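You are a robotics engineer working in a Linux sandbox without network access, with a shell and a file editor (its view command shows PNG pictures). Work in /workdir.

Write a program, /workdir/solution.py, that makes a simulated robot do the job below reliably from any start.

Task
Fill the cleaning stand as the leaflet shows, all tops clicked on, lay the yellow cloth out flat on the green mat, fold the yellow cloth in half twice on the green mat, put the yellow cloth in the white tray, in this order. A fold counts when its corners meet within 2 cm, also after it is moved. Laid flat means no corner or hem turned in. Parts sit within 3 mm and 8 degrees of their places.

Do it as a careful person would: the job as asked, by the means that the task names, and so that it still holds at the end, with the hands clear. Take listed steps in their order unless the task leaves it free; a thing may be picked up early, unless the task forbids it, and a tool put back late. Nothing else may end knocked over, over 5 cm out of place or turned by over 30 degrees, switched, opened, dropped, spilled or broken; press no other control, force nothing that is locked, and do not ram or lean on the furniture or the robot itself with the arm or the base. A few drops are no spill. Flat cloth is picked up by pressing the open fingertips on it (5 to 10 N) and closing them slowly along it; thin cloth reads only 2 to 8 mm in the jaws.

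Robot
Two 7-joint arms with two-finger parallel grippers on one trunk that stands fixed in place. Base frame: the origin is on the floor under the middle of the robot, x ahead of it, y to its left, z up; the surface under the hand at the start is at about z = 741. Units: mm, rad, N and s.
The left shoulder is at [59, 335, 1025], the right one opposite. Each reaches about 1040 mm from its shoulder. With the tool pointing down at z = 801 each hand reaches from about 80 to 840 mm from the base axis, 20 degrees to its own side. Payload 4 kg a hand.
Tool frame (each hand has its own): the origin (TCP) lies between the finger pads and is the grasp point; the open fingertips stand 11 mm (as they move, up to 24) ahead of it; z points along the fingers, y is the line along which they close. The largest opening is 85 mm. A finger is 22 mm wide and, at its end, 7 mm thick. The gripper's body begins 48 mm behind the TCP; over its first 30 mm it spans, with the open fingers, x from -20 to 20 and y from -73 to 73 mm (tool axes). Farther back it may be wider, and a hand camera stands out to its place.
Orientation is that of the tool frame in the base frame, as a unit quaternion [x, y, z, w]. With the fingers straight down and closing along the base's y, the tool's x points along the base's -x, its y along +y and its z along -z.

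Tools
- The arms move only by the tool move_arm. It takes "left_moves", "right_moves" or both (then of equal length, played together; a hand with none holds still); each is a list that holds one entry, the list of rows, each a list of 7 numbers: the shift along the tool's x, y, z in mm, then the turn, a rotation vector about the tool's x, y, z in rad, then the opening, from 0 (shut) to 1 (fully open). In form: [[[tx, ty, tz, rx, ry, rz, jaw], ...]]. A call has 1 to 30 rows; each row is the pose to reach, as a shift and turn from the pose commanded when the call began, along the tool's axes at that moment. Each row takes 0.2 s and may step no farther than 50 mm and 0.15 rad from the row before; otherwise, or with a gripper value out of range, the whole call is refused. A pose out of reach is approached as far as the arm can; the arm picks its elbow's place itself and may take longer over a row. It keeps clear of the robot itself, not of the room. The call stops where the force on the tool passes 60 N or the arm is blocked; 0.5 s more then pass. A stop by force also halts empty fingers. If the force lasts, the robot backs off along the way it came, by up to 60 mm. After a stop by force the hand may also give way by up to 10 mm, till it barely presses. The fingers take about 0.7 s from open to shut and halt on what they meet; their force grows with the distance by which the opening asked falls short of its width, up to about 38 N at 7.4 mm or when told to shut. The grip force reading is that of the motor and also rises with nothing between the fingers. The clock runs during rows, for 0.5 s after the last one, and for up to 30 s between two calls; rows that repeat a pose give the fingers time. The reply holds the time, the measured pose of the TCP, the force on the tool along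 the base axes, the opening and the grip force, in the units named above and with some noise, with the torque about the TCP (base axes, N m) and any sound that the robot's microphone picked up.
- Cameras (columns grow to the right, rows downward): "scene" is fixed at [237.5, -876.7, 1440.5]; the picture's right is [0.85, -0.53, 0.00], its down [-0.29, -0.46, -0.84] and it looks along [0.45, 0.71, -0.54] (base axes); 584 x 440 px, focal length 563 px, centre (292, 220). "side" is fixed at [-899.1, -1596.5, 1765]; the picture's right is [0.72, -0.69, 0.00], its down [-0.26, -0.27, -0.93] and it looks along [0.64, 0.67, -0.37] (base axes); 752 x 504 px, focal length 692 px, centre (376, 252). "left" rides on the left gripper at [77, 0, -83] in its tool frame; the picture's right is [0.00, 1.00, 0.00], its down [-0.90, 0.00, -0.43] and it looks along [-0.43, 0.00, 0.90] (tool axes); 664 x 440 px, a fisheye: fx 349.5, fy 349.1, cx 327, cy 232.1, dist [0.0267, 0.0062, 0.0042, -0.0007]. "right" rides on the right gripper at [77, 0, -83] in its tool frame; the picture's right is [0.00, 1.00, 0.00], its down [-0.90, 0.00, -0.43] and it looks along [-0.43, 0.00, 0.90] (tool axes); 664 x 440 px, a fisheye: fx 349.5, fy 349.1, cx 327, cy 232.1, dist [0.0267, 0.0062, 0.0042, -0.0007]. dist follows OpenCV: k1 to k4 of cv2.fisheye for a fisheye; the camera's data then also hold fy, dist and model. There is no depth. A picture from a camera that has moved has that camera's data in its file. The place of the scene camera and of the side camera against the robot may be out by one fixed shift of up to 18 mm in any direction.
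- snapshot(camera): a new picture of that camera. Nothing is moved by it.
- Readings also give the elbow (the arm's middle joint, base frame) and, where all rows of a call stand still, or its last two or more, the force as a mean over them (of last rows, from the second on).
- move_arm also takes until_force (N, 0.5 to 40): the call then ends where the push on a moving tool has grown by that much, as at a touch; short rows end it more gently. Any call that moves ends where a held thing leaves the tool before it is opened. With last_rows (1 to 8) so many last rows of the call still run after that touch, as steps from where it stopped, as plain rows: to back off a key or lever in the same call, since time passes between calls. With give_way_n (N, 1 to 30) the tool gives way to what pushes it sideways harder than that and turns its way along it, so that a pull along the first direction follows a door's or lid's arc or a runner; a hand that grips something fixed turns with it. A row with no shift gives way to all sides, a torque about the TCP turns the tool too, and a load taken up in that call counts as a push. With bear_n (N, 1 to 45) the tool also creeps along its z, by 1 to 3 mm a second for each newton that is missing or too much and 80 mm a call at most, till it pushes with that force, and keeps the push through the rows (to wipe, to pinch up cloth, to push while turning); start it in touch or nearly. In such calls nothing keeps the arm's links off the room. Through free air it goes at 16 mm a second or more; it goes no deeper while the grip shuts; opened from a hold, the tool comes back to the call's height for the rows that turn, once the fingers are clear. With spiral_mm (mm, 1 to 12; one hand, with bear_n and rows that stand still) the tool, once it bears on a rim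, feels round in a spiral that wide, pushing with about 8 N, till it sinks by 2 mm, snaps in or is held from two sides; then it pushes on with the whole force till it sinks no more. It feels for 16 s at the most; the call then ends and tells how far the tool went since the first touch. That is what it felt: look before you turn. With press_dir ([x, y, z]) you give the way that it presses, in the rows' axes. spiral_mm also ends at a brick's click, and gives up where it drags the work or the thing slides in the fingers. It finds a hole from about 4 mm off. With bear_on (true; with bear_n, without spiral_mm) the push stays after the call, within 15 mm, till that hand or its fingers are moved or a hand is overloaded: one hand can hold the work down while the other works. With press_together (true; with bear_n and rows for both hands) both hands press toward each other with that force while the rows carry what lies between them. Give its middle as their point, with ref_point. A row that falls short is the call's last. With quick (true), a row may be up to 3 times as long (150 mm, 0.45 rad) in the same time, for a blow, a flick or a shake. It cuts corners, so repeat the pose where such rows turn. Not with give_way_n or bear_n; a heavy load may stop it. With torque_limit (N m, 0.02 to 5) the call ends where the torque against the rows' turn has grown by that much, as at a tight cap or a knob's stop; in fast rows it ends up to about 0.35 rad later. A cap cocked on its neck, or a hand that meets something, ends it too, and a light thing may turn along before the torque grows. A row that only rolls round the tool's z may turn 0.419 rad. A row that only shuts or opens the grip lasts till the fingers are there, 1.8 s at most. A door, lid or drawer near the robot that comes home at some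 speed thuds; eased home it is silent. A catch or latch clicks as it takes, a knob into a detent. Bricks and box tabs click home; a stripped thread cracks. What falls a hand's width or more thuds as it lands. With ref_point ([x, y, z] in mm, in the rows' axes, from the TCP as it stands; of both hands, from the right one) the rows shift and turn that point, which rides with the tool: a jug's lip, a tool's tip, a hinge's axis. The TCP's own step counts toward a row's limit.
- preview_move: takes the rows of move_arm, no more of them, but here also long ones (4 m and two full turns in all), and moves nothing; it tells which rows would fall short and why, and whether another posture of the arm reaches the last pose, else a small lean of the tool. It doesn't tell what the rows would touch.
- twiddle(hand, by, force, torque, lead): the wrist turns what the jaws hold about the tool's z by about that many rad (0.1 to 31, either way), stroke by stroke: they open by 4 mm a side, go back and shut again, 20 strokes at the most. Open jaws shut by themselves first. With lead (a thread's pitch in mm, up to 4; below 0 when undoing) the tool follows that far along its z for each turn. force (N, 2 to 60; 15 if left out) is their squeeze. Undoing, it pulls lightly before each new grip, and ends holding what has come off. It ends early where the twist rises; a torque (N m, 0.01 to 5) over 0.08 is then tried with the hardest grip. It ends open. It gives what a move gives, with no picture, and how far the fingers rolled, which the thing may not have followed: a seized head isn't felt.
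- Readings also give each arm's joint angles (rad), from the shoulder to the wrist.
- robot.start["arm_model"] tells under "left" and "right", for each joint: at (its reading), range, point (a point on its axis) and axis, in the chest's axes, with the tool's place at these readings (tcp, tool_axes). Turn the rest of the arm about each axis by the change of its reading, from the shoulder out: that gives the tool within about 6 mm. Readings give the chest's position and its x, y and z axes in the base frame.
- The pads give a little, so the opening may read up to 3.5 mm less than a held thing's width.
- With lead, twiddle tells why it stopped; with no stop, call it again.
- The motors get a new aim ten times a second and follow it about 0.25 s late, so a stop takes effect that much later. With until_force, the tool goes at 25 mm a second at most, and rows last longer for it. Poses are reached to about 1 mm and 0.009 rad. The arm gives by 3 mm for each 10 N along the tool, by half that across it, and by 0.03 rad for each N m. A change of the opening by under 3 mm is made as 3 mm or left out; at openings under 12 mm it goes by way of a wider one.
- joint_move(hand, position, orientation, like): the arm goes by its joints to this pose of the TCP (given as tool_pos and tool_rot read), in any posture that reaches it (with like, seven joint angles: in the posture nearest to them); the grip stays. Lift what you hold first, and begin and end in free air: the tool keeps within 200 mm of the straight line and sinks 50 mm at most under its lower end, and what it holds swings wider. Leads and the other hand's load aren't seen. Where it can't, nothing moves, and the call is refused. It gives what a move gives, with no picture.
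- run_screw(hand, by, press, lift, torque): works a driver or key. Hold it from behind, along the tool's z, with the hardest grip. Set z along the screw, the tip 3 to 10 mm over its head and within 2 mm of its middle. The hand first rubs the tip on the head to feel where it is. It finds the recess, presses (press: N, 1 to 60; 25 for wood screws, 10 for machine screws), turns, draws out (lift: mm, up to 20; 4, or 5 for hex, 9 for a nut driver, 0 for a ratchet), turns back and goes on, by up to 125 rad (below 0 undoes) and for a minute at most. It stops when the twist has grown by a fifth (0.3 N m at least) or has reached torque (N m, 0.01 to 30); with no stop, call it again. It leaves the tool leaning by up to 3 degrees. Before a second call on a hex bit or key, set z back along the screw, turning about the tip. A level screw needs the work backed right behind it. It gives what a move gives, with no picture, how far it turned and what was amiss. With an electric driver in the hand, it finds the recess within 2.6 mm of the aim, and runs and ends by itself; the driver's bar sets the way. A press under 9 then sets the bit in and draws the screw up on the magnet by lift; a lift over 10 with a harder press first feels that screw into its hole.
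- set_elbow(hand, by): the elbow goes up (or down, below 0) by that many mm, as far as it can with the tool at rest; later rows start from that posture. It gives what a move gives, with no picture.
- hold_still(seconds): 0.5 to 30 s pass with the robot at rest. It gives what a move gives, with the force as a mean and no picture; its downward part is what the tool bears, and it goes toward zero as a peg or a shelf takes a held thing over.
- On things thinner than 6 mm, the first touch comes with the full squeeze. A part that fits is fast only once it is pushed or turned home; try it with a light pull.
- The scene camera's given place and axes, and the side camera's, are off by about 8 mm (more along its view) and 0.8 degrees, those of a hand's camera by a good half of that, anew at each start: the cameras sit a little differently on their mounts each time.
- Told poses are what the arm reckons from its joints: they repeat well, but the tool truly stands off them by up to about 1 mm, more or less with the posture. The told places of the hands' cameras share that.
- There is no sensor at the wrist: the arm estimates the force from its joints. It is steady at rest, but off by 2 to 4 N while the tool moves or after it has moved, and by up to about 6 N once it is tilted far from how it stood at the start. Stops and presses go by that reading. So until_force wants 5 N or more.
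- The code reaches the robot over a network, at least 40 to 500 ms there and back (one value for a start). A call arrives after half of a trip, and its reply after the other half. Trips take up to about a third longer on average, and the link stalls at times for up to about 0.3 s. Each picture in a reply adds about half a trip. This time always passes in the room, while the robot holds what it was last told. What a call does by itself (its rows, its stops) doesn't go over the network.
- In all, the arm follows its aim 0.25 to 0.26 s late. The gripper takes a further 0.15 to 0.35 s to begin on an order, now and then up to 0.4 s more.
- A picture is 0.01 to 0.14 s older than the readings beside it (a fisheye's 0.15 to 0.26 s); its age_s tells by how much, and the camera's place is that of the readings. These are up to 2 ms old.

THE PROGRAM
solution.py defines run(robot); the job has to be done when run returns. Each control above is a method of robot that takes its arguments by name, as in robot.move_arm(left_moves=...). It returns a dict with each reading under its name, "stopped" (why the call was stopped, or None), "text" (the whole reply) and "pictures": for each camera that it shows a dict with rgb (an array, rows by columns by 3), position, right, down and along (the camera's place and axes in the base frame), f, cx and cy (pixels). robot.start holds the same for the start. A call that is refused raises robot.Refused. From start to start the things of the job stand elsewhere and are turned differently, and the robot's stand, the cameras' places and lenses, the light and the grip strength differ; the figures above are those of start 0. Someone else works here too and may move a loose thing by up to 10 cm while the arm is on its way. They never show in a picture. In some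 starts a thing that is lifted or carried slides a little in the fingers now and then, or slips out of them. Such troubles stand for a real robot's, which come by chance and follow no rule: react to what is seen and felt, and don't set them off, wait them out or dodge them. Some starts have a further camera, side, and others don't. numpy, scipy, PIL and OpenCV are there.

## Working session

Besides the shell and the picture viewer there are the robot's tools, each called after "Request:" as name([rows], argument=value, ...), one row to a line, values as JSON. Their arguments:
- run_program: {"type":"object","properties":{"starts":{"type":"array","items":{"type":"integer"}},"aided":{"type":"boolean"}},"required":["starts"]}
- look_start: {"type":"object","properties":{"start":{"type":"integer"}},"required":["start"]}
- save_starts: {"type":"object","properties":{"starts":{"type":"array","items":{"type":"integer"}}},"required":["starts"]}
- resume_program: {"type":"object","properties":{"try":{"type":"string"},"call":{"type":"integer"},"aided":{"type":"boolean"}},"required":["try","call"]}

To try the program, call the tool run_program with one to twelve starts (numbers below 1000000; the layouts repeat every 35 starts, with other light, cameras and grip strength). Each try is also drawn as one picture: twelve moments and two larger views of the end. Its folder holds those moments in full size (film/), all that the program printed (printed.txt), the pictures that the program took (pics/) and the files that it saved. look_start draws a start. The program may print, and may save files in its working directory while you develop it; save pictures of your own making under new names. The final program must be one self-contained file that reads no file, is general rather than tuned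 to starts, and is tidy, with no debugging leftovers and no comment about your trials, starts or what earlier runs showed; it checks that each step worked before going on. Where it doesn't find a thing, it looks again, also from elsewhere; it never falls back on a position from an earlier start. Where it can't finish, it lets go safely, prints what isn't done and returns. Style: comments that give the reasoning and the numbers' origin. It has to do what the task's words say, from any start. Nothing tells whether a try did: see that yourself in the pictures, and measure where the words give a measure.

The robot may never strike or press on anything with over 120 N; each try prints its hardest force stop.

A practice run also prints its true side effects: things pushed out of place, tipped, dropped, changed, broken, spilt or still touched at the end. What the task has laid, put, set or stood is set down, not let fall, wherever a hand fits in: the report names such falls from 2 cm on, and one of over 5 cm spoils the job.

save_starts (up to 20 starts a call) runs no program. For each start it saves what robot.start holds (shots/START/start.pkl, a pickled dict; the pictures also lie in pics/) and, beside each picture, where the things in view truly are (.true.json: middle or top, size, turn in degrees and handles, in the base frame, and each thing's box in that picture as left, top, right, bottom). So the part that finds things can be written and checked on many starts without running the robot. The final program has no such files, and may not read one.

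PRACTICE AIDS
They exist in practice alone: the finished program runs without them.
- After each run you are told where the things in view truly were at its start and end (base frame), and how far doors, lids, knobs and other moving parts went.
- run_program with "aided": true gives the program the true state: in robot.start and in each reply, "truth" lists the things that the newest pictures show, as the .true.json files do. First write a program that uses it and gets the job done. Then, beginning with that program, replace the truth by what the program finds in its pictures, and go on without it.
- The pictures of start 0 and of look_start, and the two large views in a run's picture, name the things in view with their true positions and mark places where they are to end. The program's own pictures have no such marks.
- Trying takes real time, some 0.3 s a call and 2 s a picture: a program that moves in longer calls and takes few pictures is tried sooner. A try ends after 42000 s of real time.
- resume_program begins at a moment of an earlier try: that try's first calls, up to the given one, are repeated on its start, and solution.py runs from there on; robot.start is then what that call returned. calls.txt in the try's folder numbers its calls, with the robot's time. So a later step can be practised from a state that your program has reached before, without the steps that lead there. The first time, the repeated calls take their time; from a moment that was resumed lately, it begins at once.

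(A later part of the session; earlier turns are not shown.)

Request:
run_program(starts=[159,208,209,223,231,238,230,224,236,226,219,235], aided=true)

```text
start 159: the program ran to its end; ended at 3057 s after 1333 calls; force stops 0; side effects: none; picture: runs/091_start159/film.png
truly, at the start (base frame, mm): screen spray bottle middle [534.0, 415.0, 779.0], turned -32.0 degrees; dust blower bulb middle [532.0, 343.0, 775.0], turned -67.0 degrees; glue remover bottle middle [477.0, 477.0, 769.0], turned 1.0 degrees; swab tube middle [465.0, 337.0, 772.0], turned 81.0 degrees; lens brush middle [485.0, 215.0, 769.0], turned -93.0 degrees; spray cap middle [614.0, 258.0, 748.0], turned -59.0 degrees; blower nozzle middle [602.0, 450.0, 743.0], turned 36.0 degrees; dropper cap middle [711.0, 79.0, 745.0], turned 73.0 degrees; swab cap middle [427.0, 232.0, 744.0], turned -10.0 degrees; yellow cloth middle [509.0, -369.0, 753.0], its own corners [[585.0, -381.0, 735.0], [532.0, -438.0, 737.0], [439.0, -348.0, 735.0], [544.0, -270.0, 736.0]], 23% lying open; green mat top [602.0, -22.0, 737.0], turned -95.0 degrees; tray top [827.0, -375.0, 739.0], turned -62.0 degrees; cleaning stand middle [700.0, 301.0, 750.0], turned -95.0 degrees
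truly, at the end (base frame, mm): screen spray bottle middle [707.0, 376.0, 787.0], turned -34.0 degrees; dust blower bulb middle [702.0, 323.0, 783.0], turned -45.0 degrees; glue remover bottle middle [698.0, 274.0, 777.0], turned 1.0 degrees; swab tube middle [695.0, 242.0, 780.0], turned 80.0 degrees; lens brush middle [692.0, 211.0, 777.0], turned -93.0 degrees; spray cap middle [707.0, 376.0, 822.0], turned -106.0 degrees; dropper cap middle [698.0, 274.0, 805.0], turned 52.0 degrees; swab cap middle [695.0, 242.0, 812.0], turned -12.0 degrees; yellow cloth middle [544.0, -142.0, 763.0], its own corners [[507.0, -117.0, 738.0], [524.0, -76.0, 737.0], [547.0, -165.0, 739.0], [546.0, -178.0, 741.0]], 18% lying open; green mat top [602.0, -22.0, 737.0], turned -95.0 degrees; tray top [827.0, -375.0, 739.0], turned -62.0 degrees; teal mailer left inner wall middle [486.0, -626.0, 736.0], turned to 0.0 degrees (shut 90.0, open 0.0); teal mailer left wall top middle [483.0, -663.0, 736.0], turned to 0.0 degrees (shut 90.0, open 0.0); teal mailer left front ear middle [380.0, -700.0, 736.0], turned to -0.0 degrees (shut 90.0, open 0.0); teal mailer left outer wall middle [480.0, -701.0, 736.0], turned to 0.0 degrees (shut 90.0, open 0.0); teal mailer left back ear middle [579.0, -717.0, 736.0], turned to 0.0 degrees (shut 90.0, open 0.0)
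truly, parts that move: teal mailer left inner wall turns from 90 (shut) to 0 (open) degrees: 0 at the start, 0 to 0 on the way, 0 at the end; teal mailer left wall top turns from 90 (shut) to 0 (open) degrees: 0 at the start, 0 to 0 on the way, 0 at the end; teal mailer left front ear turns from 90 (shut) to 0 (open) degrees: -0 at the start, -0 to -0 on the way, -0 at the end; teal mailer left outer wall turns from 90 (shut) to 0 (open) degrees: 0 at the start, 0 to 0 on the way, 0 at the end; teal mailer left back ear turns from 90 (shut) to 0 (open) degrees: 0 at the start, 0 to 0 on the way, 0 at the end
real 5448 s; Not done: spread, fold and put away the yellow cloth. Reason: dev time limit.

start 208: the program ran to its end; ended at 1346 s after 567 calls; force stops 0; side effects: none; picture: runs/091_start208/film.png
truly, at the start (base frame, mm): screen spray bottle middle [467.0, 250.0, 790.0], turned 106.0 degrees; dust blower bulb middle [557.0, 433.0, 787.0], turned -5.0 degrees; glue remover bottle middle [591.0, 252.0, 780.0], turned -16.0 degrees; swab tube middle [411.0, 246.0, 756.0], turned 5.0 degrees; lens brush middle [375.0, 246.0, 781.0], turned -68.0 degrees; spray cap middle [342.0, 424.0, 759.0], turned -7.0 degrees; blower nozzle middle [483.0, 391.0, 754.0], turned -107.0 degrees; dropper cap middle [394.0, 306.0, 755.0], turned 123.0 degrees; swab cap middle [546.0, 319.0, 755.0], turned 100.0 degrees; yellow cloth middle [488.0, -317.0, 763.0], its own corners [[574.0, -292.0, 747.0], [544.0, -372.0, 748.0], [419.0, -341.0, 747.0], [420.0, -204.0, 747.0]], 32% lying open; green mat top [591.0, 12.0, 748.0], turned -87.0 degrees; tray top [843.0, -313.0, 750.0], turned -92.0 degrees; cleaning stand middle [642.0, 345.0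, 761.0], turned -87.0 degrees; leaflet middle [904.0, 177.0, 879.0], turned -86.0 degrees
truly, at the end (base frame, mm): screen spray bottle middle [637.0, 421.0, 798.0], turned 105.0 degrees; dust blower bulb middle [641.0, 367.0, 795.0], turned -39.0 degrees; glue remover bottle middle [644.0, 320.0, 788.0], turned -107.0 degrees; swab tube middle [644.0, 285.0, 791.0], turned -148.0 degrees; lens brush middle [647.0, 255.0, 789.0], turned -69.0 degrees; spray cap middle [637.0, 421.0, 833.0], turned -8.0 degrees; blower nozzle middle [641.0, 368.0, 848.0], turned 68.0 degrees; dropper cap middle [644.0, 320.0, 817.0], turned 70.0 degrees; swab cap middle [644.0, 285.0, 823.0], turned 100.0 degrees; yellow cloth middle [837.0, -308.0, 754.0], its own corners [[765.0, -237.0, 753.0], [769.0, -239.0, 754.0], [770.0, -242.0, 757.0], [764.0, -237.0, 751.0]], 26% lying open; green mat top [591.0, 12.0, 748.0], turned -87.0 degrees; tray top [843.0, -313.0, 750.0], turned -92.0 degrees; teal mailer left inner wall middle [563.0, -603.0, 748.0], turned to 0.0 degrees (shut 90.0, open 0.0); teal mailer left front ear middle [469.0, -692.0, 748.0], turned to -0.0 degrees (shut 90.0, open 0.0); teal mailer left wall top middle [565.0, -640.0, 748.0], turned to 0.0 degrees (shut 90.0, open 0.0); teal mailer left outer wall middle [568.0, -678.0, 748.0], turned to 0.0 degrees (shut 90.0, open 0.0)
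truly, parts that move: teal mailer left inner wall turns from 90 (shut) to 0 (open) degrees: 0 at the start, 0 to 0 on the way, 0 at the end; teal mailer left front ear turns from 90 (shut) to 0 (open) degrees: -0 at the start, -0 to -0 on the way, -0 at the end; teal mailer left wall top turns from 90 (shut) to 0 (open) degrees: 0 at the start, 0 to 0 on the way, 0 at the end; teal mailer left outer wall turns from 90 (shut) to 0 (open) degrees: 0 at the start, 0 to 0 on the way, 0 at the end; teal mailer left back ear turns from 90 (shut) to 0 (open) degrees: 0 at the start, 0 to 0 on the way, 0 at the end; teal mailer left lid wing turns from 90 (shut) to 0 (open) degrees: 0 at the start, 0 to 0 on the way, 0 at the end
real 1901 s; Done.

start 209: the program ran to its end; ended at 1475 s after 663 calls; force stops 0; side effects: none; picture: runs/091_start209/film.png
truly, at the start (base frame, mm): screen spray bottle middle [358.0, 433.0, 775.0], turned 78.0 degrees; dust blower bulb middle [351.0, 515.0, 771.0], turned 54.0 degrees; glue remover bottle middle [548.0, 365.0, 765.0], turned -46.0 degrees; swab tube middle [351.0, 345.0, 768.0], turned 133.0 degrees; lens brush middle [415.0, 354.0, 765.0], turned -101.0 degrees; spray cap middle [429.0, 510.0, 744.0], turned 168.0 degrees; blower nozzle middle [544.0, 459.0, 739.0], turned -99.0 degrees; dropper cap middle [487.0, 334.0, 739.0], turned 158.0 degrees; swab cap middle [424.0, 394.0, 740.0], turned -18.0 degrees; yellow cloth middle [528.0, -239.0, 748.0], its own corners [[609.0, -187.0, 731.0], [599.0, -276.0, 732.0], [468.0, -269.0, 733.0], [416.0, -164.0, 731.0]], 30% lying open; green mat top [576.0, 101.0, 733.0], turned -85.0 degrees; tray top [802.0, -235.0, 735.0], turned -68.0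 degrees; cleaning stand middle [619.0, 436.0, 746.0], turned -85.0 degrees; white tray middle [802.0, -235.0, 743.0], turned -68.0 degrees
truly, at the end (base frame, mm): screen spray bottle middle [613.0, 510.0, 783.0], turned 81.0 degrees; dust blower bulb middle [618.0, 457.0, 779.0], turned 61.0 degrees; glue remover bottle middle [621.0, 409.0, 773.0], turned -47.0 degrees; swab tube middle [623.0, 375.0, 776.0], turned 87.0 degrees; lens brush middle [625.0, 345.0, 773.0], turned -101.0 degrees; spray cap middle [613.0, 510.0, 818.0], turned 169.0 degrees; blower nozzle middle [618.0, 457.0, 834.0], turned 94.0 degrees; dropper cap middle [621.0, 409.0, 801.0], turned 88.0 degrees; swab cap middle [623.0, 375.0, 808.0], turned -17.0 degrees; yellow cloth middle [799.0, -237.0, 739.0], its own corners [[707.0, -206.0, 735.0], [708.0, -207.0, 743.0], [705.0, -204.0, 739.0], [706.0, -204.0, 737.0]], 25% lying open; green mat top [576.0, 101.0, 733.0], turned -85.0 degrees; tray top [802.0, -235.0, 735.0], turned -68.0 degrees; teal mailer left front ear middle [469.0, -605.0, 732.0], turned to -0.0 degrees (shut 90.0, open 0.0); teal mailer left inner wall middle [562.0, -514.0, 732.0], turned to 0.0 degrees (shut 90.0, open 0.0); teal mailer left wall top middle [565.0, -551.0, 732.0], turned to 0.0 degrees (shut 90.0, open 0.0); teal mailer left outer wall middle [568.0, -589.0, 732.0], turned to 0.0 degrees (shut 90.0, open 0.0)
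truly, parts that move: teal mailer left front ear turns from 90 (shut) to 0 (open) degrees: -0 at the start, -0 to -0 on the way, -0 at the end; teal mailer left inner wall turns from 90 (shut) to 0 (open) degrees: 0 at the start, 0 to 0 on the way, 0 at the end; teal mailer left wall top turns from 90 (shut) to 0 (open) degrees: 0 at the start, 0 to 0 on the way, 0 at the end; teal mailer left outer wall turns from 90 (shut) to 0 (open) degrees: 0 at the start, 0 to 0 on the way, 0 at the end; teal mailer left back ear turns from 90 (shut) to 0 (open) degrees: 0 at the start, 0 to 0 on the way, 0 at the end; teal mailer left lid wing turns from 90 (shut) to 0 (open) degrees: 0 at the start, 0 to 0 on the way, 0 at the end
real 2441 s; Done.

start 223: the program ran to its end; ended at 1325 s after 559 calls; force stops 0; side effects: none; picture: runs/091_start223/film.png
truly, at the start (base frame, mm): screen spray bottle middle [474.0, 407.0, 781.0], turned 150.0 degrees; dust blower bulb middle [590.0, 211.0, 777.0], turned 110.0 degrees; glue remover bottle middle [396.0, 182.0, 771.0], turned 99.0 degrees; swab tube middle [601.0, 341.0, 774.0], turned 43.0 degrees; lens brush middle [487.0, 179.0, 771.0], turned -73.0 degrees; spray cap middle [550.0, 368.0, 750.0], turned -66.0 degrees; blower nozzle middle [580.0, 292.0, 745.0], turned 172.0 degrees; dropper cap middle [478.0, 355.0, 745.0], turned 90.0 degrees; swab cap middle [526.0, 249.0, 746.0], turned -167.0 degrees; yellow cloth middle [480.0, -476.0, 755.0], its own corners [[549.0, -405.0, 742.0], [542.0, -496.0, 737.0], [417.0, -535.0, 737.0], [434.0, -398.0, 743.0]], 26% lying open; green mat top [608.0, -64.0, 739.0], turned -93.0 degrees; tray top [855.0, -383.0, 741.0], turned -59.0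 degrees; cleaning stand middle [692.0, 262.0, 752.0], turned -93.0 degrees
truly, at the end (base frame, mm): screen spray bottle middle [694.0, 338.0, 789.0], turned 149.0 degrees; dust blower bulb middle [693.0, 284.0, 785.0], turned 106.0 degrees; glue remover bottle middle [690.0, 236.0, 779.0], turned 99.0 degrees; swab tube middle [688.0, 202.0, 782.0], turned 43.0 degrees; lens brush middle [687.0, 172.0, 779.0], turned -73.0 degrees; spray cap middle [694.0, 338.0, 824.0], turned -68.0 degrees; blower nozzle middle [693.0, 284.0, 839.0], turned -136.0 degrees; dropper cap middle [690.0, 236.0, 807.0], turned 59.0 degrees; swab cap middle [688.0, 202.0, 814.0], turned -167.0 degrees; yellow cloth middle [851.0, -391.0, 745.0], its own corners [[754.0, -377.0, 741.0], [756.0, -378.0, 747.0], [752.0, -377.0, 746.0], [753.0, -374.0, 743.0]], 26% lying open; green mat top [608.0, -64.0, 739.0], turned -93.0 degrees; tray top [855.0, -383.0, 741.0], turned -59.0 degrees; teal mailer left inner wall middle [517.0, -673.0, 738.0], turned to 0.0 degrees (shut 90.0, open 0.0); teal mailer left wall top middle [515.0, -710.0, 738.0], turned to 0.0 degrees (shut 90.0, open 0.0); teal mailer left front ear middle [413.0, -751.0, 738.0], turned to -0.0 degrees (shut 90.0, open 0.0); teal mailer left outer wall middle [513.0, -748.0, 738.0], turned to 0.0 degrees (shut 90.0, open 0.0)
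truly, parts that move: teal mailer left inner wall turns from 90 (shut) to 0 (open) degrees: 0 at the start, 0 to 0 on the way, 0 at the end; teal mailer left wall top turns from 90 (shut) to 0 (open) degrees: 0 at the start, 0 to 0 on the way, 0 at the end; teal mailer left front ear turns from 90 (shut) to 0 (open) degrees: -0 at the start, -0 to -0 on the way, -0 at the end; teal mailer left outer wall turns from 90 (shut) to 0 (open) degrees: 0 at the start, 0 to 0 on the way, 0 at the end; teal mailer left back ear turns from 90 (shut) to 0 (open) degrees: 0 at the start, 0 to 0 on the way, 0 at the end; teal mailer left lid wing turns from 90 (shut) to 0 (open) degrees: 0 at the start, 0 to 0 on the way, 0 at the end
real 1988 s; Done.

start 231: the program ran to its end; ended at 1553 s after 669 calls; force stops 0; side effects: none; picture: runs/091_start231/film.png
truly, at the start (base frame, mm): screen spray bottle middle [461.0, 386.0, 784.0], turned 101.0 degrees; dust blower bulb middle [523.0, 490.0, 780.0], turned 164.0 degrees; glue remover bottle middle [591.0, 421.0, 774.0], turned 45.0 degrees; swab tube middle [518.0, 307.0, 777.0], turned 104.0 degrees; lens brush middle [576.0, 303.0, 774.0], turned -112.0 degrees; spray cap middle [649.0, 426.0, 753.0], turned -5.0 degrees; blower nozzle middle [498.0, 236.0, 748.0], turned 173.0 degrees; dropper cap middle [665.0, 497.0, 748.0], turned 150.0 degrees; swab cap middle [645.0, 314.0, 749.0], turned -93.0 degrees; yellow cloth middle [652.0, -413.0, 759.0], its own corners [[720.0, -364.0, 740.0], [729.0, -444.0, 740.0], [590.0, -457.0, 740.0], [637.0, -326.0, 759.0]], 23% lying open; green mat top [687.0, 8.0, 742.0], turned -86.0 degrees; tray top [897.0, -335.0, 744.0], turned -100.0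 degrees; cleaning stand middle [734.0, 342.0, 755.0], turned -86.0 degrees
truly, at the end (base frame, mm): screen spray bottle middle [728.0, 419.0, 792.0], turned 101.0 degrees; dust blower bulb middle [732.0, 366.0, 788.0], turned 162.0 degrees; glue remover bottle middle [736.0, 318.0, 782.0], turned 42.0 degrees; swab tube middle [738.0, 283.0, 785.0], turned 68.0 degrees; lens brush middle [740.0, 253.0, 782.0], turned -112.0 degrees; spray cap middle [728.0, 419.0, 827.0], turned -40.0 degrees; blower nozzle middle [732.0, 366.0, 842.0], turned -99.0 degrees; dropper cap middle [736.0, 318.0, 810.0], turned -94.0 degrees; swab cap middle [738.0, 283.0, 817.0], turned -95.0 degrees; yellow cloth middle [887.0, -325.0, 747.0], its own corners [[828.0, -244.0, 747.0], [826.0, -246.0, 746.0], [830.0, -251.0, 751.0], [824.0, -248.0, 750.0]], 27% lying open; green mat top [687.0, 8.0, 742.0], turned -86.0 degrees; tray top [897.0, -335.0, 744.0], turned -100.0 degrees; teal mailer left front ear middle [571.0, -696.0, 741.0], turned to -0.0 degrees (shut 90.0, open 0.0); teal mailer left inner wall middle [665.0, -606.0, 741.0], turned to 0.0 degrees (shut 90.0, open 0.0); teal mailer left wall top middle [668.0, -644.0, 741.0], turned to 0.0 degrees (shut 90.0, open 0.0)
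truly, parts that move: teal mailer left front ear turns from 90 (shut) to 0 (open) degrees: -0 at the start, -0 to -0 on the way, -0 at the end; teal mailer left inner wall turns from 90 (shut) to 0 (open) degrees: 0 at the start, 0 to 0 on the way, 0 at the end; teal mailer left wall top turns from 90 (shut) to 0 (open) degrees: 0 at the start, 0 to 0 on the way, 0 at the end; teal mailer left back ear turns from 90 (shut) to 0 (open) degrees: 0 at the start, 0 to 0 on the way, 0 at the end; teal mailer left outer wall turns from 90 (shut) to 0 (open) degrees: 0 at the start, 0 to 0 on the way, 0 at the end; teal mailer left lid wing turns from 90 (shut) to 0 (open) degrees: 0 at the start, 0 to 0 on the way, 0 at the end
real 2475 s; Done.

start 238: the program ran to its end; ended at 1321 s after 572 calls; force stops 0; side effects: none; picture: runs/091_start238/film.png
truly, at the start (base frame, mm): screen spray bottle middle [507.0, 320.0, 785.0], turned -172.0 degrees; dust blower bulb middle [643.0, 497.0, 781.0], turned 62.0 degrees; glue remover bottle middle [489.0, 378.0, 774.0], turned 20.0 degrees; swab tube middle [513.0, 591.0, 777.0], turned 7.0 degrees; lens brush middle [533.0, 376.0, 775.0], turned -110.0 degrees; spray cap middle [555.0, 422.0, 753.0], turned 27.0 degrees; blower nozzle middle [600.0, 420.0, 748.0], turned -99.0 degrees; dropper cap middle [430.0, 408.0, 749.0], turned -12.0 degrees; swab cap middle [620.0, 331.0, 749.0], turned -19.0 degrees; yellow cloth middle [556.0, -256.0, 758.0], its own corners [[627.0, -203.0, 741.0], [643.0, -284.0, 741.0], [490.0, -321.0, 741.0], [459.0, -178.0, 741.0]], 32% lying open; green mat top [636.0, 101.0, 742.0], turned -92.0 degrees; tray top [833.0, -263.0, 744.0], turned -75.0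 degrees; cleaning stand middle [718.0, 428.0, 755.0], turned -92.0 degrees
truly, at the end (base frame, mm): screen spray bottle middle [721.0, 505.0, 792.0], turned 177.0 degrees; dust blower bulb middle [719.0, 451.0, 789.0], turned 76.0 degrees; glue remover bottle middle [717.0, 404.0, 782.0], turned -26.0 degrees; swab tube middle [716.0, 369.0, 785.0], turned 8.0 degrees; lens brush middle [715.0, 339.0, 783.0], turned -109.0 degrees; spray cap middle [721.0, 505.0, 827.0], turned 73.0 degrees; blower nozzle middle [719.0, 451.0, 843.0], turned -107.0 degrees; dropper cap middle [717.0, 404.0, 811.0], turned -85.0 degrees; swab cap middle [716.0, 369.0, 817.0], turned -19.0 degrees; yellow cloth middle [834.0, -258.0, 749.0], its own corners [[755.0, -203.0, 745.0], [753.0, -207.0, 753.0], [750.0, -202.0, 748.0], [754.0, -201.0, 747.0]], 25% lying open; green mat top [636.0, 101.0, 742.0], turned -92.0 degrees; tray top [833.0, -263.0, 744.0], turned -75.0 degrees; teal mailer left front ear middle [446.0, -587.0, 742.0], turned to -0.0 degrees (shut 90.0, open 0.0); teal mailer left inner wall middle [549.0, -508.0, 742.0], turned to 0.0 degrees (shut 90.0, open 0.0); teal mailer left wall top middle [548.0, -545.0, 742.0], turned to 0.0 degrees (shut 90.0, open 0.0); teal mailer left outer wall middle [546.0, -583.0, 742.0], turned to 0.0 degrees (shut 90.0, open 0.0)
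truly, parts that move: teal mailer left front ear turns from 90 (shut) to 0 (open) degrees: -0 at the start, -0 to -0 on the way, -0 at the end; teal mailer left inner wall turns from 90 (shut) to 0 (open) degrees: 0 at the start, 0 to 0 on the way, 0 at the end; teal mailer left wall top turns from 90 (shut) to 0 (open) degrees: 0 at the start, 0 to 0 on the way, 0 at the end; teal mailer left outer wall turns from 90 (shut) to 0 (open) degrees: 0 at the start, 0 to 0 on the way, 0 at the end; teal mailer left back ear turns from 90 (shut) to 0 (open) degrees: 0 at the start, 0 to 0 on the way, 0 at the end; teal mailer front wall turns from 90 (shut) to 0 (open) degrees: 0 at the start, 0 to 0 on the way, 0 at the end; teal mailer left lid wing turns from 90 (shut) to 0 (open) degrees: 0 at the start, 0 to 0 on the way, 0 at the end
real 1979 s; Done.

start 230: the program ran to its end; ended at 1662 s after 714 calls; force stops 0; side effects: none; picture: runs/091_start230/film.png
truly, at the start (base frame, mm): screen spray bottle middle [500.0, 509.0, 787.0], turned -129.0 degrees; dust blower bulb middle [534.0, 426.0, 784.0], turned -67.0 degrees; glue remover bottle middle [507.0, 265.0, 777.0], turned 81.0 degrees; swab tube middle [651.0, 338.0, 780.0], turned 142.0 degrees; lens brush middle [465.0, 306.0, 778.0], turned -90.0 degrees; spray cap middle [469.0, 364.0, 756.0], turned -177.0 degrees; blower nozzle middle [567.0, 351.0, 751.0], turned -96.0 degrees; dropper cap middle [568.0, 291.0, 752.0], turned -157.0 degrees; swab cap middle [620.0, 265.0, 752.0], turned -45.0 degrees; yellow cloth middle [497.0, -358.0, 761.0], its own corners [[570.0, -305.0, 744.0], [576.0, -395.0, 745.0], [434.0, -411.0, 744.0], [391.0, -269.0, 744.0]], 33%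 lying open; green mat top [620.0, 23.0, 745.0], turned -97.0 degrees; tray top [820.0, -329.0, 747.0], turned -90.0 degrees; cleaning stand middle [728.0, 343.0, 758.0], turned -97.0 degrees
truly, at the end (base frame, mm): screen spray bottle middle [737.0, 419.0, 795.0], turned -128.0 degrees; dust blower bulb middle [730.0, 365.0, 792.0], turned -63.0 degrees; glue remover bottle middle [726.0, 317.0, 785.0], turned 81.0 degrees; swab tube middle [722.0, 283.0, 788.0], turned 140.0 degrees; lens brush middle [718.0, 253.0, 786.0], turned -91.0 degrees; spray cap middle [737.0, 419.0, 830.0], turned -175.0 degrees; blower nozzle middle [730.0, 365.0, 845.0], turned -112.0 degrees; dropper cap middle [726.0, 317.0, 814.0], turned 57.0 degrees; swab cap middle [722.0, 283.0, 820.0], turned -46.0 degrees; yellow cloth middle [815.0, -326.0, 751.0], its own corners [[748.0, -263.0, 757.0], [739.0, -264.0, 748.0], [743.0, -254.0, 749.0], [741.0, -256.0, 753.0]], 27% lying open; green mat top [620.0, 23.0, 745.0], turned -97.0 degrees; tray top [820.0, -329.0, 747.0], turned -90.0 degrees; teal mailer left inner wall middle [486.0, -577.0, 745.0], turned to 0.0 degrees (shut 90.0, open 0.0); teal mailer left wall top middle [482.0, -614.0, 745.0], turned to 0.0 degrees (shut 90.0, open 0.0); teal mailer left front ear middle [377.0, -648.0, 745.0], turned to -0.0 degrees (shut 90.0, open 0.0); teal mailer left outer wall middle [477.0, -652.0, 745.0], turned to 0.0 degrees (shut 90.0, open 0.0)
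truly, parts that move: teal mailer left inner wall turns from 90 (shut) to 0 (open) degrees: 0 at the start, 0 to 0 on the way, 0 at the end; teal mailer left wall top turns from 90 (shut) to 0 (open) degrees: 0 at the start, 0 to 0 on the way, 0 at the end; teal mailer left front ear turns from 90 (shut) to 0 (open) degrees: -0 at the start, -0 to -0 on the way, -0 at the end; teal mailer left outer wall turns from 90 (shut) to 0 (open) degrees: 0 at the start, 0 to 0 on the way, 0 at the end; teal mailer left back ear turns from 90 (shut) to 0 (open) degrees: 0 at the start, 0 to 0 on the way, 0 at the end; teal mailer left lid wing turns from 90 (shut) to 0 (open) degrees: 0 at the start, 0 to 0 on the way, 0 at the end
real 2545 s; Done.

start 224: the program ran to its end; ended at 1246 s after 548 calls; force stops 0; side effects: none; picture: runs/091_start224/film.png
truly, at the start (base frame, mm): screen spray bottle middle [520.0, 434.0, 787.0], turned -106.0 degrees; dust blower bulb middle [482.0, 291.0, 784.0], turned 106.0 degrees; glue remover bottle middle [515.0, 374.0, 777.0], turned -64.0 degrees; swab tube middle [385.0, 281.0, 780.0], turned 9.0 degrees; lens brush middle [569.0, 314.0, 778.0], turned -76.0 degrees; spray cap middle [402.0, 366.0, 756.0], turned 95.0 degrees; blower nozzle middle [454.0, 438.0, 751.0], turned -30.0 degrees; dropper cap middle [365.0, 503.0, 752.0], turned 97.0 degrees; swab cap middle [508.0, 482.0, 752.0], turned 86.0 degrees; yellow cloth middle [518.0, -348.0, 761.0], its own corners [[597.0, -316.0, 744.0], [571.0, -398.0, 745.0], [443.0, -370.0, 744.0], [438.0, -243.0, 744.0]], 31% lying open; green mat top [575.0, 53.0, 745.0], turned -89.0 degrees; tray top [740.0, -292.0, 747.0], turned -66.0 degrees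; cleaning stand middle [642.0, 383.0, 758.0], turned -89.0 degrees
truly, at the end (base frame, mm): screen spray bottle middle [642.0, 458.0, 795.0], turned -106.0 degrees; dust blower bulb middle [642.0, 405.0, 792.0], turned 108.0 degrees; glue remover bottle middle [642.0, 356.0, 785.0], turned -63.0 degrees; swab tube middle [642.0, 322.0, 788.0], turned 8.0 degrees; lens brush middle [642.0, 292.0, 786.0], turned -41.0 degrees; spray cap middle [642.0, 458.0, 830.0], turned 95.0 degrees; blower nozzle middle [642.0, 405.0, 845.0], turned -107.0 degrees; dropper cap middle [642.0, 356.0, 814.0], turned 67.0 degrees; swab cap middle [642.0, 322.0, 820.0], turned 85.0 degrees; yellow cloth middle [741.0, -287.0, 751.0], its own corners [[652.0, -249.0, 749.0], [649.0, -251.0, 755.0], [648.0, -250.0, 752.0], [651.0, -248.0, 751.0]], 26% lying open; green mat top [575.0, 53.0, 745.0], turned -89.0 degrees; tray top [740.0, -292.0, 747.0], turned -66.0 degrees; teal mailer left inner wall middle [516.0, -560.0, 745.0], turned to 0.0 degrees (shut 90.0, open 0.0); teal mailer left wall top middle [516.0, -597.0, 745.0], turned to 0.0 degrees (shut 90.0, open 0.0); teal mailer left front ear middle [417.0, -644.0, 745.0], turned to -0.0 degrees (shut 90.0, open 0.0); teal mailer left outer wall middle [517.0, -635.0, 745.0], turned to 0.0 degrees (shut 90.0, open 0.0)
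truly, parts that move: teal mailer left inner wall turns from 90 (shut) to 0 (open) degrees: 0 at the start, 0 to 0 on the way, 0 at the end; teal mailer left wall top turns from 90 (shut) to 0 (open) degrees: 0 at the start, 0 to 0 on the way, 0 at the end; teal mailer left front ear turns from 90 (shut) to 0 (open) degrees: -0 at the start, -0 to -0 on the way, -0 at the end; teal mailer left outer wall turns from 90 (shut) to 0 (open) degrees: 0 at the start, 0 to 0 on the way, 0 at the end; teal mailer left back ear turns from 90 (shut) to 0 (open) degrees: 0 at the start, 0 to 0 on the way, 0 at the end; teal mailer left lid wing turns from 90 (shut) to 0 (open) degrees: 0 at the start, 0 to 0 on the way, 0 at the end
real 1855 s; Done.

start 236: the program ran to its end; ended at 1187 s after 501 calls; force stops 0; side effects: none; picture: runs/091_start236/film.png
truly, at the start (base frame, mm): screen spray bottle middle [505.0, 259.0, 793.0], turned 94.0 degrees; dust blower bulb middle [520.0, 334.0, 790.0], turned 147.0 degrees; glue remover bottle middle [628.0, 276.0, 783.0], turned -144.0 degrees; swab tube middle [508.0, 428.0, 786.0], turned -96.0 degrees; lens brush middle [654.0, 330.0, 784.0], turned -65.0 degrees; spray cap middle [620.0, 462.0, 762.0], turned 35.0 degrees; blower nozzle middle [632.0, 402.0, 757.0], turned -165.0 degrees; dropper cap middle [632.0, 200.0, 758.0], turned -151.0 degrees; swab cap middle [532.0, 198.0, 758.0], turned -86.0 degrees; yellow cloth middle [461.0, -352.0, 767.0], its own corners [[542.0, -326.0, 750.0], [521.0, -417.0, 750.0], [383.0, -384.0, 750.0], [391.0, -241.0, 750.0]], 32% lying open; green mat top [625.0, -33.0, 751.0], turned -96.0 degrees; tray top [813.0, -400.0, 753.0], turned -59.0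 degrees; cleaning stand middle [728.0, 289.0, 764.0], turned -96.0 degrees
truly, at the end (base frame, mm): screen spray bottle middle [735.0, 365.0, 801.0], turned 96.0 degrees; dust blower bulb middle [729.0, 312.0, 798.0], turned 147.0 degrees; glue remover bottle middle [725.0, 264.0, 791.0], turned -146.0 degrees; swab tube middle [722.0, 230.0, 794.0], turned -95.0 degrees; lens brush middle [719.0, 200.0, 792.0], turned -89.0 degrees; spray cap middle [735.0, 365.0, 836.0], turned 36.0 degrees; blower nozzle middle [729.0, 312.0, 851.0], turned -130.0 degrees; dropper cap middle [725.0, 264.0, 820.0], turned -102.0 degrees; swab cap middle [722.0, 230.0, 826.0], turned -85.0 degrees; yellow cloth middle [828.0, -403.0, 758.0], its own corners [[848.0, -307.0, 754.0], [841.0, -310.0, 760.0], [848.0, -307.0, 758.0], [849.0, -304.0, 756.0]], 25% lying open; green mat top [625.0, -33.0, 751.0], turned -96.0 degrees; tray top [813.0, -400.0, 753.0], turned -59.0 degrees; teal mailer left inner wall middle [500.0, -635.0, 751.0], turned to 0.0 degrees (shut 90.0, open 0.0); teal mailer left wall top middle [496.0, -672.0, 751.0], turned to 0.0 degrees (shut 90.0, open 0.0); teal mailer left front ear middle [393.0, -708.0, 751.0], turned to -0.0 degrees (shut 90.0, open 0.0); teal mailer left outer wall middle [493.0, -710.0, 751.0], turned to 0.0 degrees (shut 90.0, open 0.0)
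truly, parts that move: teal mailer left inner wall turns from 90 (shut) to 0 (open) degrees: 0 at the start, 0 to 0 on the way, 0 at the end; teal mailer left wall top turns from 90 (shut) to 0 (open) degrees: 0 at the start, 0 to 0 on the way, 0 at the end; teal mailer left front ear turns from 90 (shut) to 0 (open) degrees: -0 at the start, -0 to -0 on the way, -0 at the end; teal mailer left outer wall turns from 90 (shut) to 0 (open) degrees: 0 at the start, 0 to 0 on the way, 0 at the end; teal mailer left back ear turns from 90 (shut) to 0 (open) degrees: 0 at the start, 0 to 0 on the way, 0 at the end; teal mailer left lid wing turns from 90 (shut) to 0 (open) degrees: 0 at the start, 0 to 0 on the way, 0 at the end
real 1626 s; Done.

start 226: the program ran to its end; ended at 1424 s after 582 calls; force stops 0; side effects: none; picture: runs/091_start226/film.png
truly, at the start (base frame, mm): screen spray bottle middle [553.0, 445.0, 779.0], turned 29.0 degrees; dust blower bulb middle [448.0, 469.0, 775.0], turned 64.0 degrees; glue remover bottle middle [603.0, 408.0, 769.0], turned -96.0 degrees; swab tube middle [390.0, 225.0, 772.0], turned -92.0 degrees; lens brush middle [570.0, 310.0, 769.0], turned -112.0 degrees; spray cap middle [445.0, 276.0, 748.0], turned 32.0 degrees; blower nozzle middle [538.0, 260.0, 743.0], turned -20.0 degrees; dropper cap middle [742.0, 242.0, 743.0], turned -138.0 degrees; swab cap middle [403.0, 362.0, 744.0], turned 117.0 degrees; yellow cloth middle [429.0, -352.0, 753.0], its own corners [[512.0, -316.0, 736.0], [479.0, -395.0, 736.0], [354.0, -368.0, 736.0], [386.0, -252.0, 736.0]], 28% lying open; green mat top [584.0, -15.0, 737.0], turned -94.0 degrees; tray top [691.0, -402.0, 739.0], turned -85.0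 degrees; cleaning stand middle [675.0, 309.0, 750.0], turned -94.0 degrees; leaflet middle [937.0, 156.0, 867.0], turned -98.0 degrees
truly, at the end (base frame, mm): screen spray bottle middle [679.0, 385.0, 787.0], turned 30.0 degrees; dust blower bulb middle [677.0, 331.0, 783.0], turned 63.0 degrees; glue remover bottle middle [674.0, 284.0, 777.0], turned -121.0 degrees; swab tube middle [671.0, 249.0, 780.0], turned -93.0 degrees; lens brush middle [669.0, 219.0, 777.0], turned -112.0 degrees; spray cap middle [679.0, 385.0, 822.0], turned 43.0 degrees; blower nozzle middle [677.0, 331.0, 837.0], turned -130.0 degrees; dropper cap middle [674.0, 284.0, 805.0], turned -131.0 degrees; swab cap middle [671.0, 249.0, 812.0], turned 117.0 degrees; yellow cloth middle [683.0, -403.0, 744.0], its own corners [[602.0, -348.0, 740.0], [605.0, -347.0, 746.0], [602.0, -347.0, 744.0], [601.0, -344.0, 742.0]], 25% lying open; green mat top [584.0, -15.0, 737.0], turned -94.0 degrees; tray top [691.0, -402.0, 739.0], turned -85.0 degrees; teal mailer left inner wall middle [481.0, -622.0, 736.0], turned to 0.0 degrees (shut 90.0, open 0.0); teal mailer left wall top middle [479.0, -659.0, 736.0], turned to 0.0 degrees (shut 90.0, open 0.0); teal mailer left front ear middle [376.0, -698.0, 736.0], turned to -0.0 degrees (shut 90.0, open 0.0); teal mailer left outer wall middle [476.0, -697.0, 736.0], turned to 0.0 degrees (shut 90.0, open 0.0)
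truly, parts that move: teal mailer left inner wall turns from 90 (shut) to 0 (open) degrees: 0 at the start, 0 to 0 on the way, 0 at the end; teal mailer left wall top turns from 90 (shut) to 0 (open) degrees: 0 at the start, 0 to 0 on the way, 0 at the end; teal mailer left front ear turns from 90 (shut) to 0 (open) degrees: -0 at the start, -0 to -0 on the way, -0 at the end; teal mailer left outer wall turns from 90 (shut) to 0 (open) degrees: 0 at the start, 0 to 0 on the way, 0 at the end; teal mailer left back ear turns from 90 (shut) to 0 (open) degrees: 0 at the start, 0 to 0 on the way, 0 at the end; teal mailer left lid wing turns from 90 (shut) to 0 (open) degrees: 0 at the start, 0 to 0 on the way, 0 at the end
real 2015 s; Done.

start 219: the program ran to its end; ended at 1476 s after 591 calls; force stops 0; side effects: none; picture: runs/091_start219/film.png
truly, at the start (base frame, mm): screen spray bottle middle [533.0, 370.0, 790.0], turned 117.0 degrees; dust blower bulb middle [562.0, 461.0, 787.0], turned 165.0 degrees; glue remover bottle middle [540.0, 229.0, 780.0], turned 165.0 degrees; swab tube middle [591.0, 222.0, 783.0], turned -89.0 degrees; lens brush middle [476.0, 279.0, 781.0], turned -113.0 degrees; spray cap middle [591.0, 352.0, 759.0], turned -99.0 degrees; blower nozzle middle [464.0, 436.0, 754.0], turned -171.0 degrees; dropper cap middle [566.0, 522.0, 755.0], turned -71.0 degrees; swab cap middle [548.0, 280.0, 755.0], turned -37.0 degrees; yellow cloth middle [530.0, -365.0, 765.0], its own corners [[615.0, -366.0, 754.0], [562.0, -432.0, 747.0], [451.0, -357.0, 747.0], [530.0, -256.0, 749.0]], 29% lying open; green mat top [620.0, 6.0, 748.0], turned -89.0 degrees; tray top [860.0, -318.0, 750.0], turned -85.0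 degrees; cleaning stand middle [683.0, 337.0, 761.0], turned -89.0 degrees
truly, at the end (base frame, mm): screen spray bottle middle [681.0, 414.0, 798.0], turned 118.0 degrees; dust blower bulb middle [681.0, 360.0, 795.0], turned 161.0 degrees; glue remover bottle middle [683.0, 312.0, 788.0], turned 129.0 degrees; swab tube middle [683.0, 277.0, 791.0], turned -91.0 degrees; lens brush middle [684.0, 248.0, 789.0], turned -113.0 degrees; spray cap middle [681.0, 414.0, 833.0], turned -66.0 degrees; blower nozzle middle [681.0, 360.0, 848.0], turned -133.0 degrees; dropper cap middle [683.0, 312.0, 817.0], turned -101.0 degrees; swab cap middle [683.0, 277.0, 823.0], turned -38.0 degrees; yellow cloth middle [855.0, -315.0, 755.0], its own corners [[778.0, -255.0, 751.0], [779.0, -257.0, 756.0], [776.0, -255.0, 754.0], [778.0, -251.0, 753.0]], 25% lying open; green mat top [620.0, 6.0, 748.0], turned -89.0 degrees; tray top [860.0, -318.0, 750.0], turned -85.0 degrees; teal mailer left inner wall middle [568.0, -607.0, 748.0], turned to 0.0 degrees (shut 90.0, open 0.0); teal mailer left front ear middle [470.0, -693.0, 748.0], turned to -0.0 degrees (shut 90.0, open 0.0); teal mailer left wall top middle [569.0, -645.0, 748.0], turned to 0.0 degrees (shut 90.0, open 0.0); teal mailer left outer wall middle [570.0, -682.0, 748.0], turned to 0.0 degrees (shut 90.0, open 0.0)
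truly, parts that move: teal mailer left inner wall turns from 90 (shut) to 0 (open) degrees: 0 at the start, 0 to 0 on the way, 0 at the end; teal mailer left front ear turns from 90 (shut) to 0 (open) degrees: -0 at the start, -0 to -0 on the way, -0 at the end; teal mailer left wall top turns from 90 (shut) to 0 (open) degrees: 0 at the start, 0 to 0 on the way, 0 at the end; teal mailer left outer wall turns from 90 (shut) to 0 (open) degrees: 0 at the start, 0 to 0 on the way, 0 at the end; teal mailer left back ear turns from 90 (shut) to 0 (open) degrees: 0 at the start, 0 to 0 on the way, 0 at the end; teal mailer left lid wing turns from 90 (shut) to 0 (open) degrees: 0 at the start, 0 to 0 on the way, 0 at the end
real 2172 s; Done.

start 235: the program ran to its end; ended at 3077 s after 1219 calls; force stops 0; side effects: none; picture: runs/091_start235/film.png
truly, at the start (base frame, mm): screen spray bottle middle [577.0, 452.0, 784.0], turned -69.0 degrees; dust blower bulb middle [643.0, 503.0, 780.0], turned 159.0 degrees; glue remover bottle middle [581.0, 504.0, 774.0], turned -66.0 degrees; swab tube middle [596.0, 287.0, 777.0], turned 99.0 degrees; lens brush middle [640.0, 390.0, 774.0], turned -78.0 degrees; spray cap middle [508.0, 492.0, 753.0], turned 171.0 degrees; blower nozzle middle [546.0, 401.0, 748.0], turned -166.0 degrees; dropper cap middle [543.0, 294.0, 748.0], turned 41.0 degrees; swab cap middle [674.0, 428.0, 749.0], turned -74.0 degrees; yellow cloth middle [638.0, -362.0, 759.0], its own corners [[722.0, -338.0, 741.0], [688.0, -415.0, 742.0], [544.0, -385.0, 747.0], [566.0, -260.0, 741.0]], 27% lying open; green mat top [699.0, 51.0, 742.0], turned -86.0 degrees; tray top [1023.0, -204.0, 744.0], turned -110.0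 degrees; cleaning stand middle [746.0, 385.0, 755.0], turned -86.0 degrees
truly, at the end (base frame, mm): screen spray bottle middle [740.0, 461.0, 792.0], turned -70.0 degrees; dust blower bulb middle [744.0, 408.0, 788.0], turned 124.0 degrees; glue remover bottle middle [748.0, 361.0, 782.0], turned -68.0 degrees; swab tube middle [750.0, 326.0, 785.0], turned 99.0 degrees; lens brush middle [751.0, 296.0, 782.0], turned -78.0 degrees; spray cap middle [740.0, 461.0, 827.0], turned 171.0 degrees; blower nozzle middle [745.0, 408.0, 842.0], turned -93.0 degrees; dropper cap middle [748.0, 361.0, 810.0], turned 61.0 degrees; swab cap middle [750.0, 326.0, 817.0], turned -142.0 degrees; yellow cloth middle [670.0, 55.0, 745.0], its own corners [[797.0, -98.0, 743.0], [508.0, -50.0, 743.0], [553.0, 204.0, 762.0], [779.0, 33.0, 744.0]], 77% lying open; green mat top [699.0, 51.0, 742.0], turned -86.0 degrees; tray top [1023.0, -204.0, 744.0], turned -110.0 degrees; teal mailer left front ear middle [586.0, -654.0, 741.0], turned to -0.0 degrees (shut 90.0, open 0.0); teal mailer left inner wall middle [679.0, -564.0, 741.0], turned to 0.0 degrees (shut 90.0, open 0.0); teal mailer left wall top middle [682.0, -601.0, 741.0], turned to 0.0 degrees (shut 90.0, open 0.0); teal mailer left outer wall middle [685.0, -639.0, 741.0], turned to 0.0 degrees (shut 90.0, open 0.0)
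truly, parts that move: teal mailer left front ear turns from 90 (shut) to 0 (open) degrees: -0 at the start, -0 to -0 on the way, -0 at the end; teal mailer left inner wall turns from 90 (shut) to 0 (open) degrees: 0 at the start, 0 to 0 on the way, 0 at the end; teal mailer left wall top turns from 90 (shut) to 0 (open) degrees: 0 at the start, 0 to 0 on the way, 0 at the end; teal mailer left outer wall turns from 90 (shut) to 0 (open) degrees: 0 at the start, 0 to 0 on the way, 0 at the end; teal mailer left back ear turns from 90 (shut) to 0 (open) degrees: 0 at the start, 0 to 0 on the way, 0 at the end
real 7060 s; Not done: spread, fold and put away the yellow cloth. Reason: dev time limit.
```

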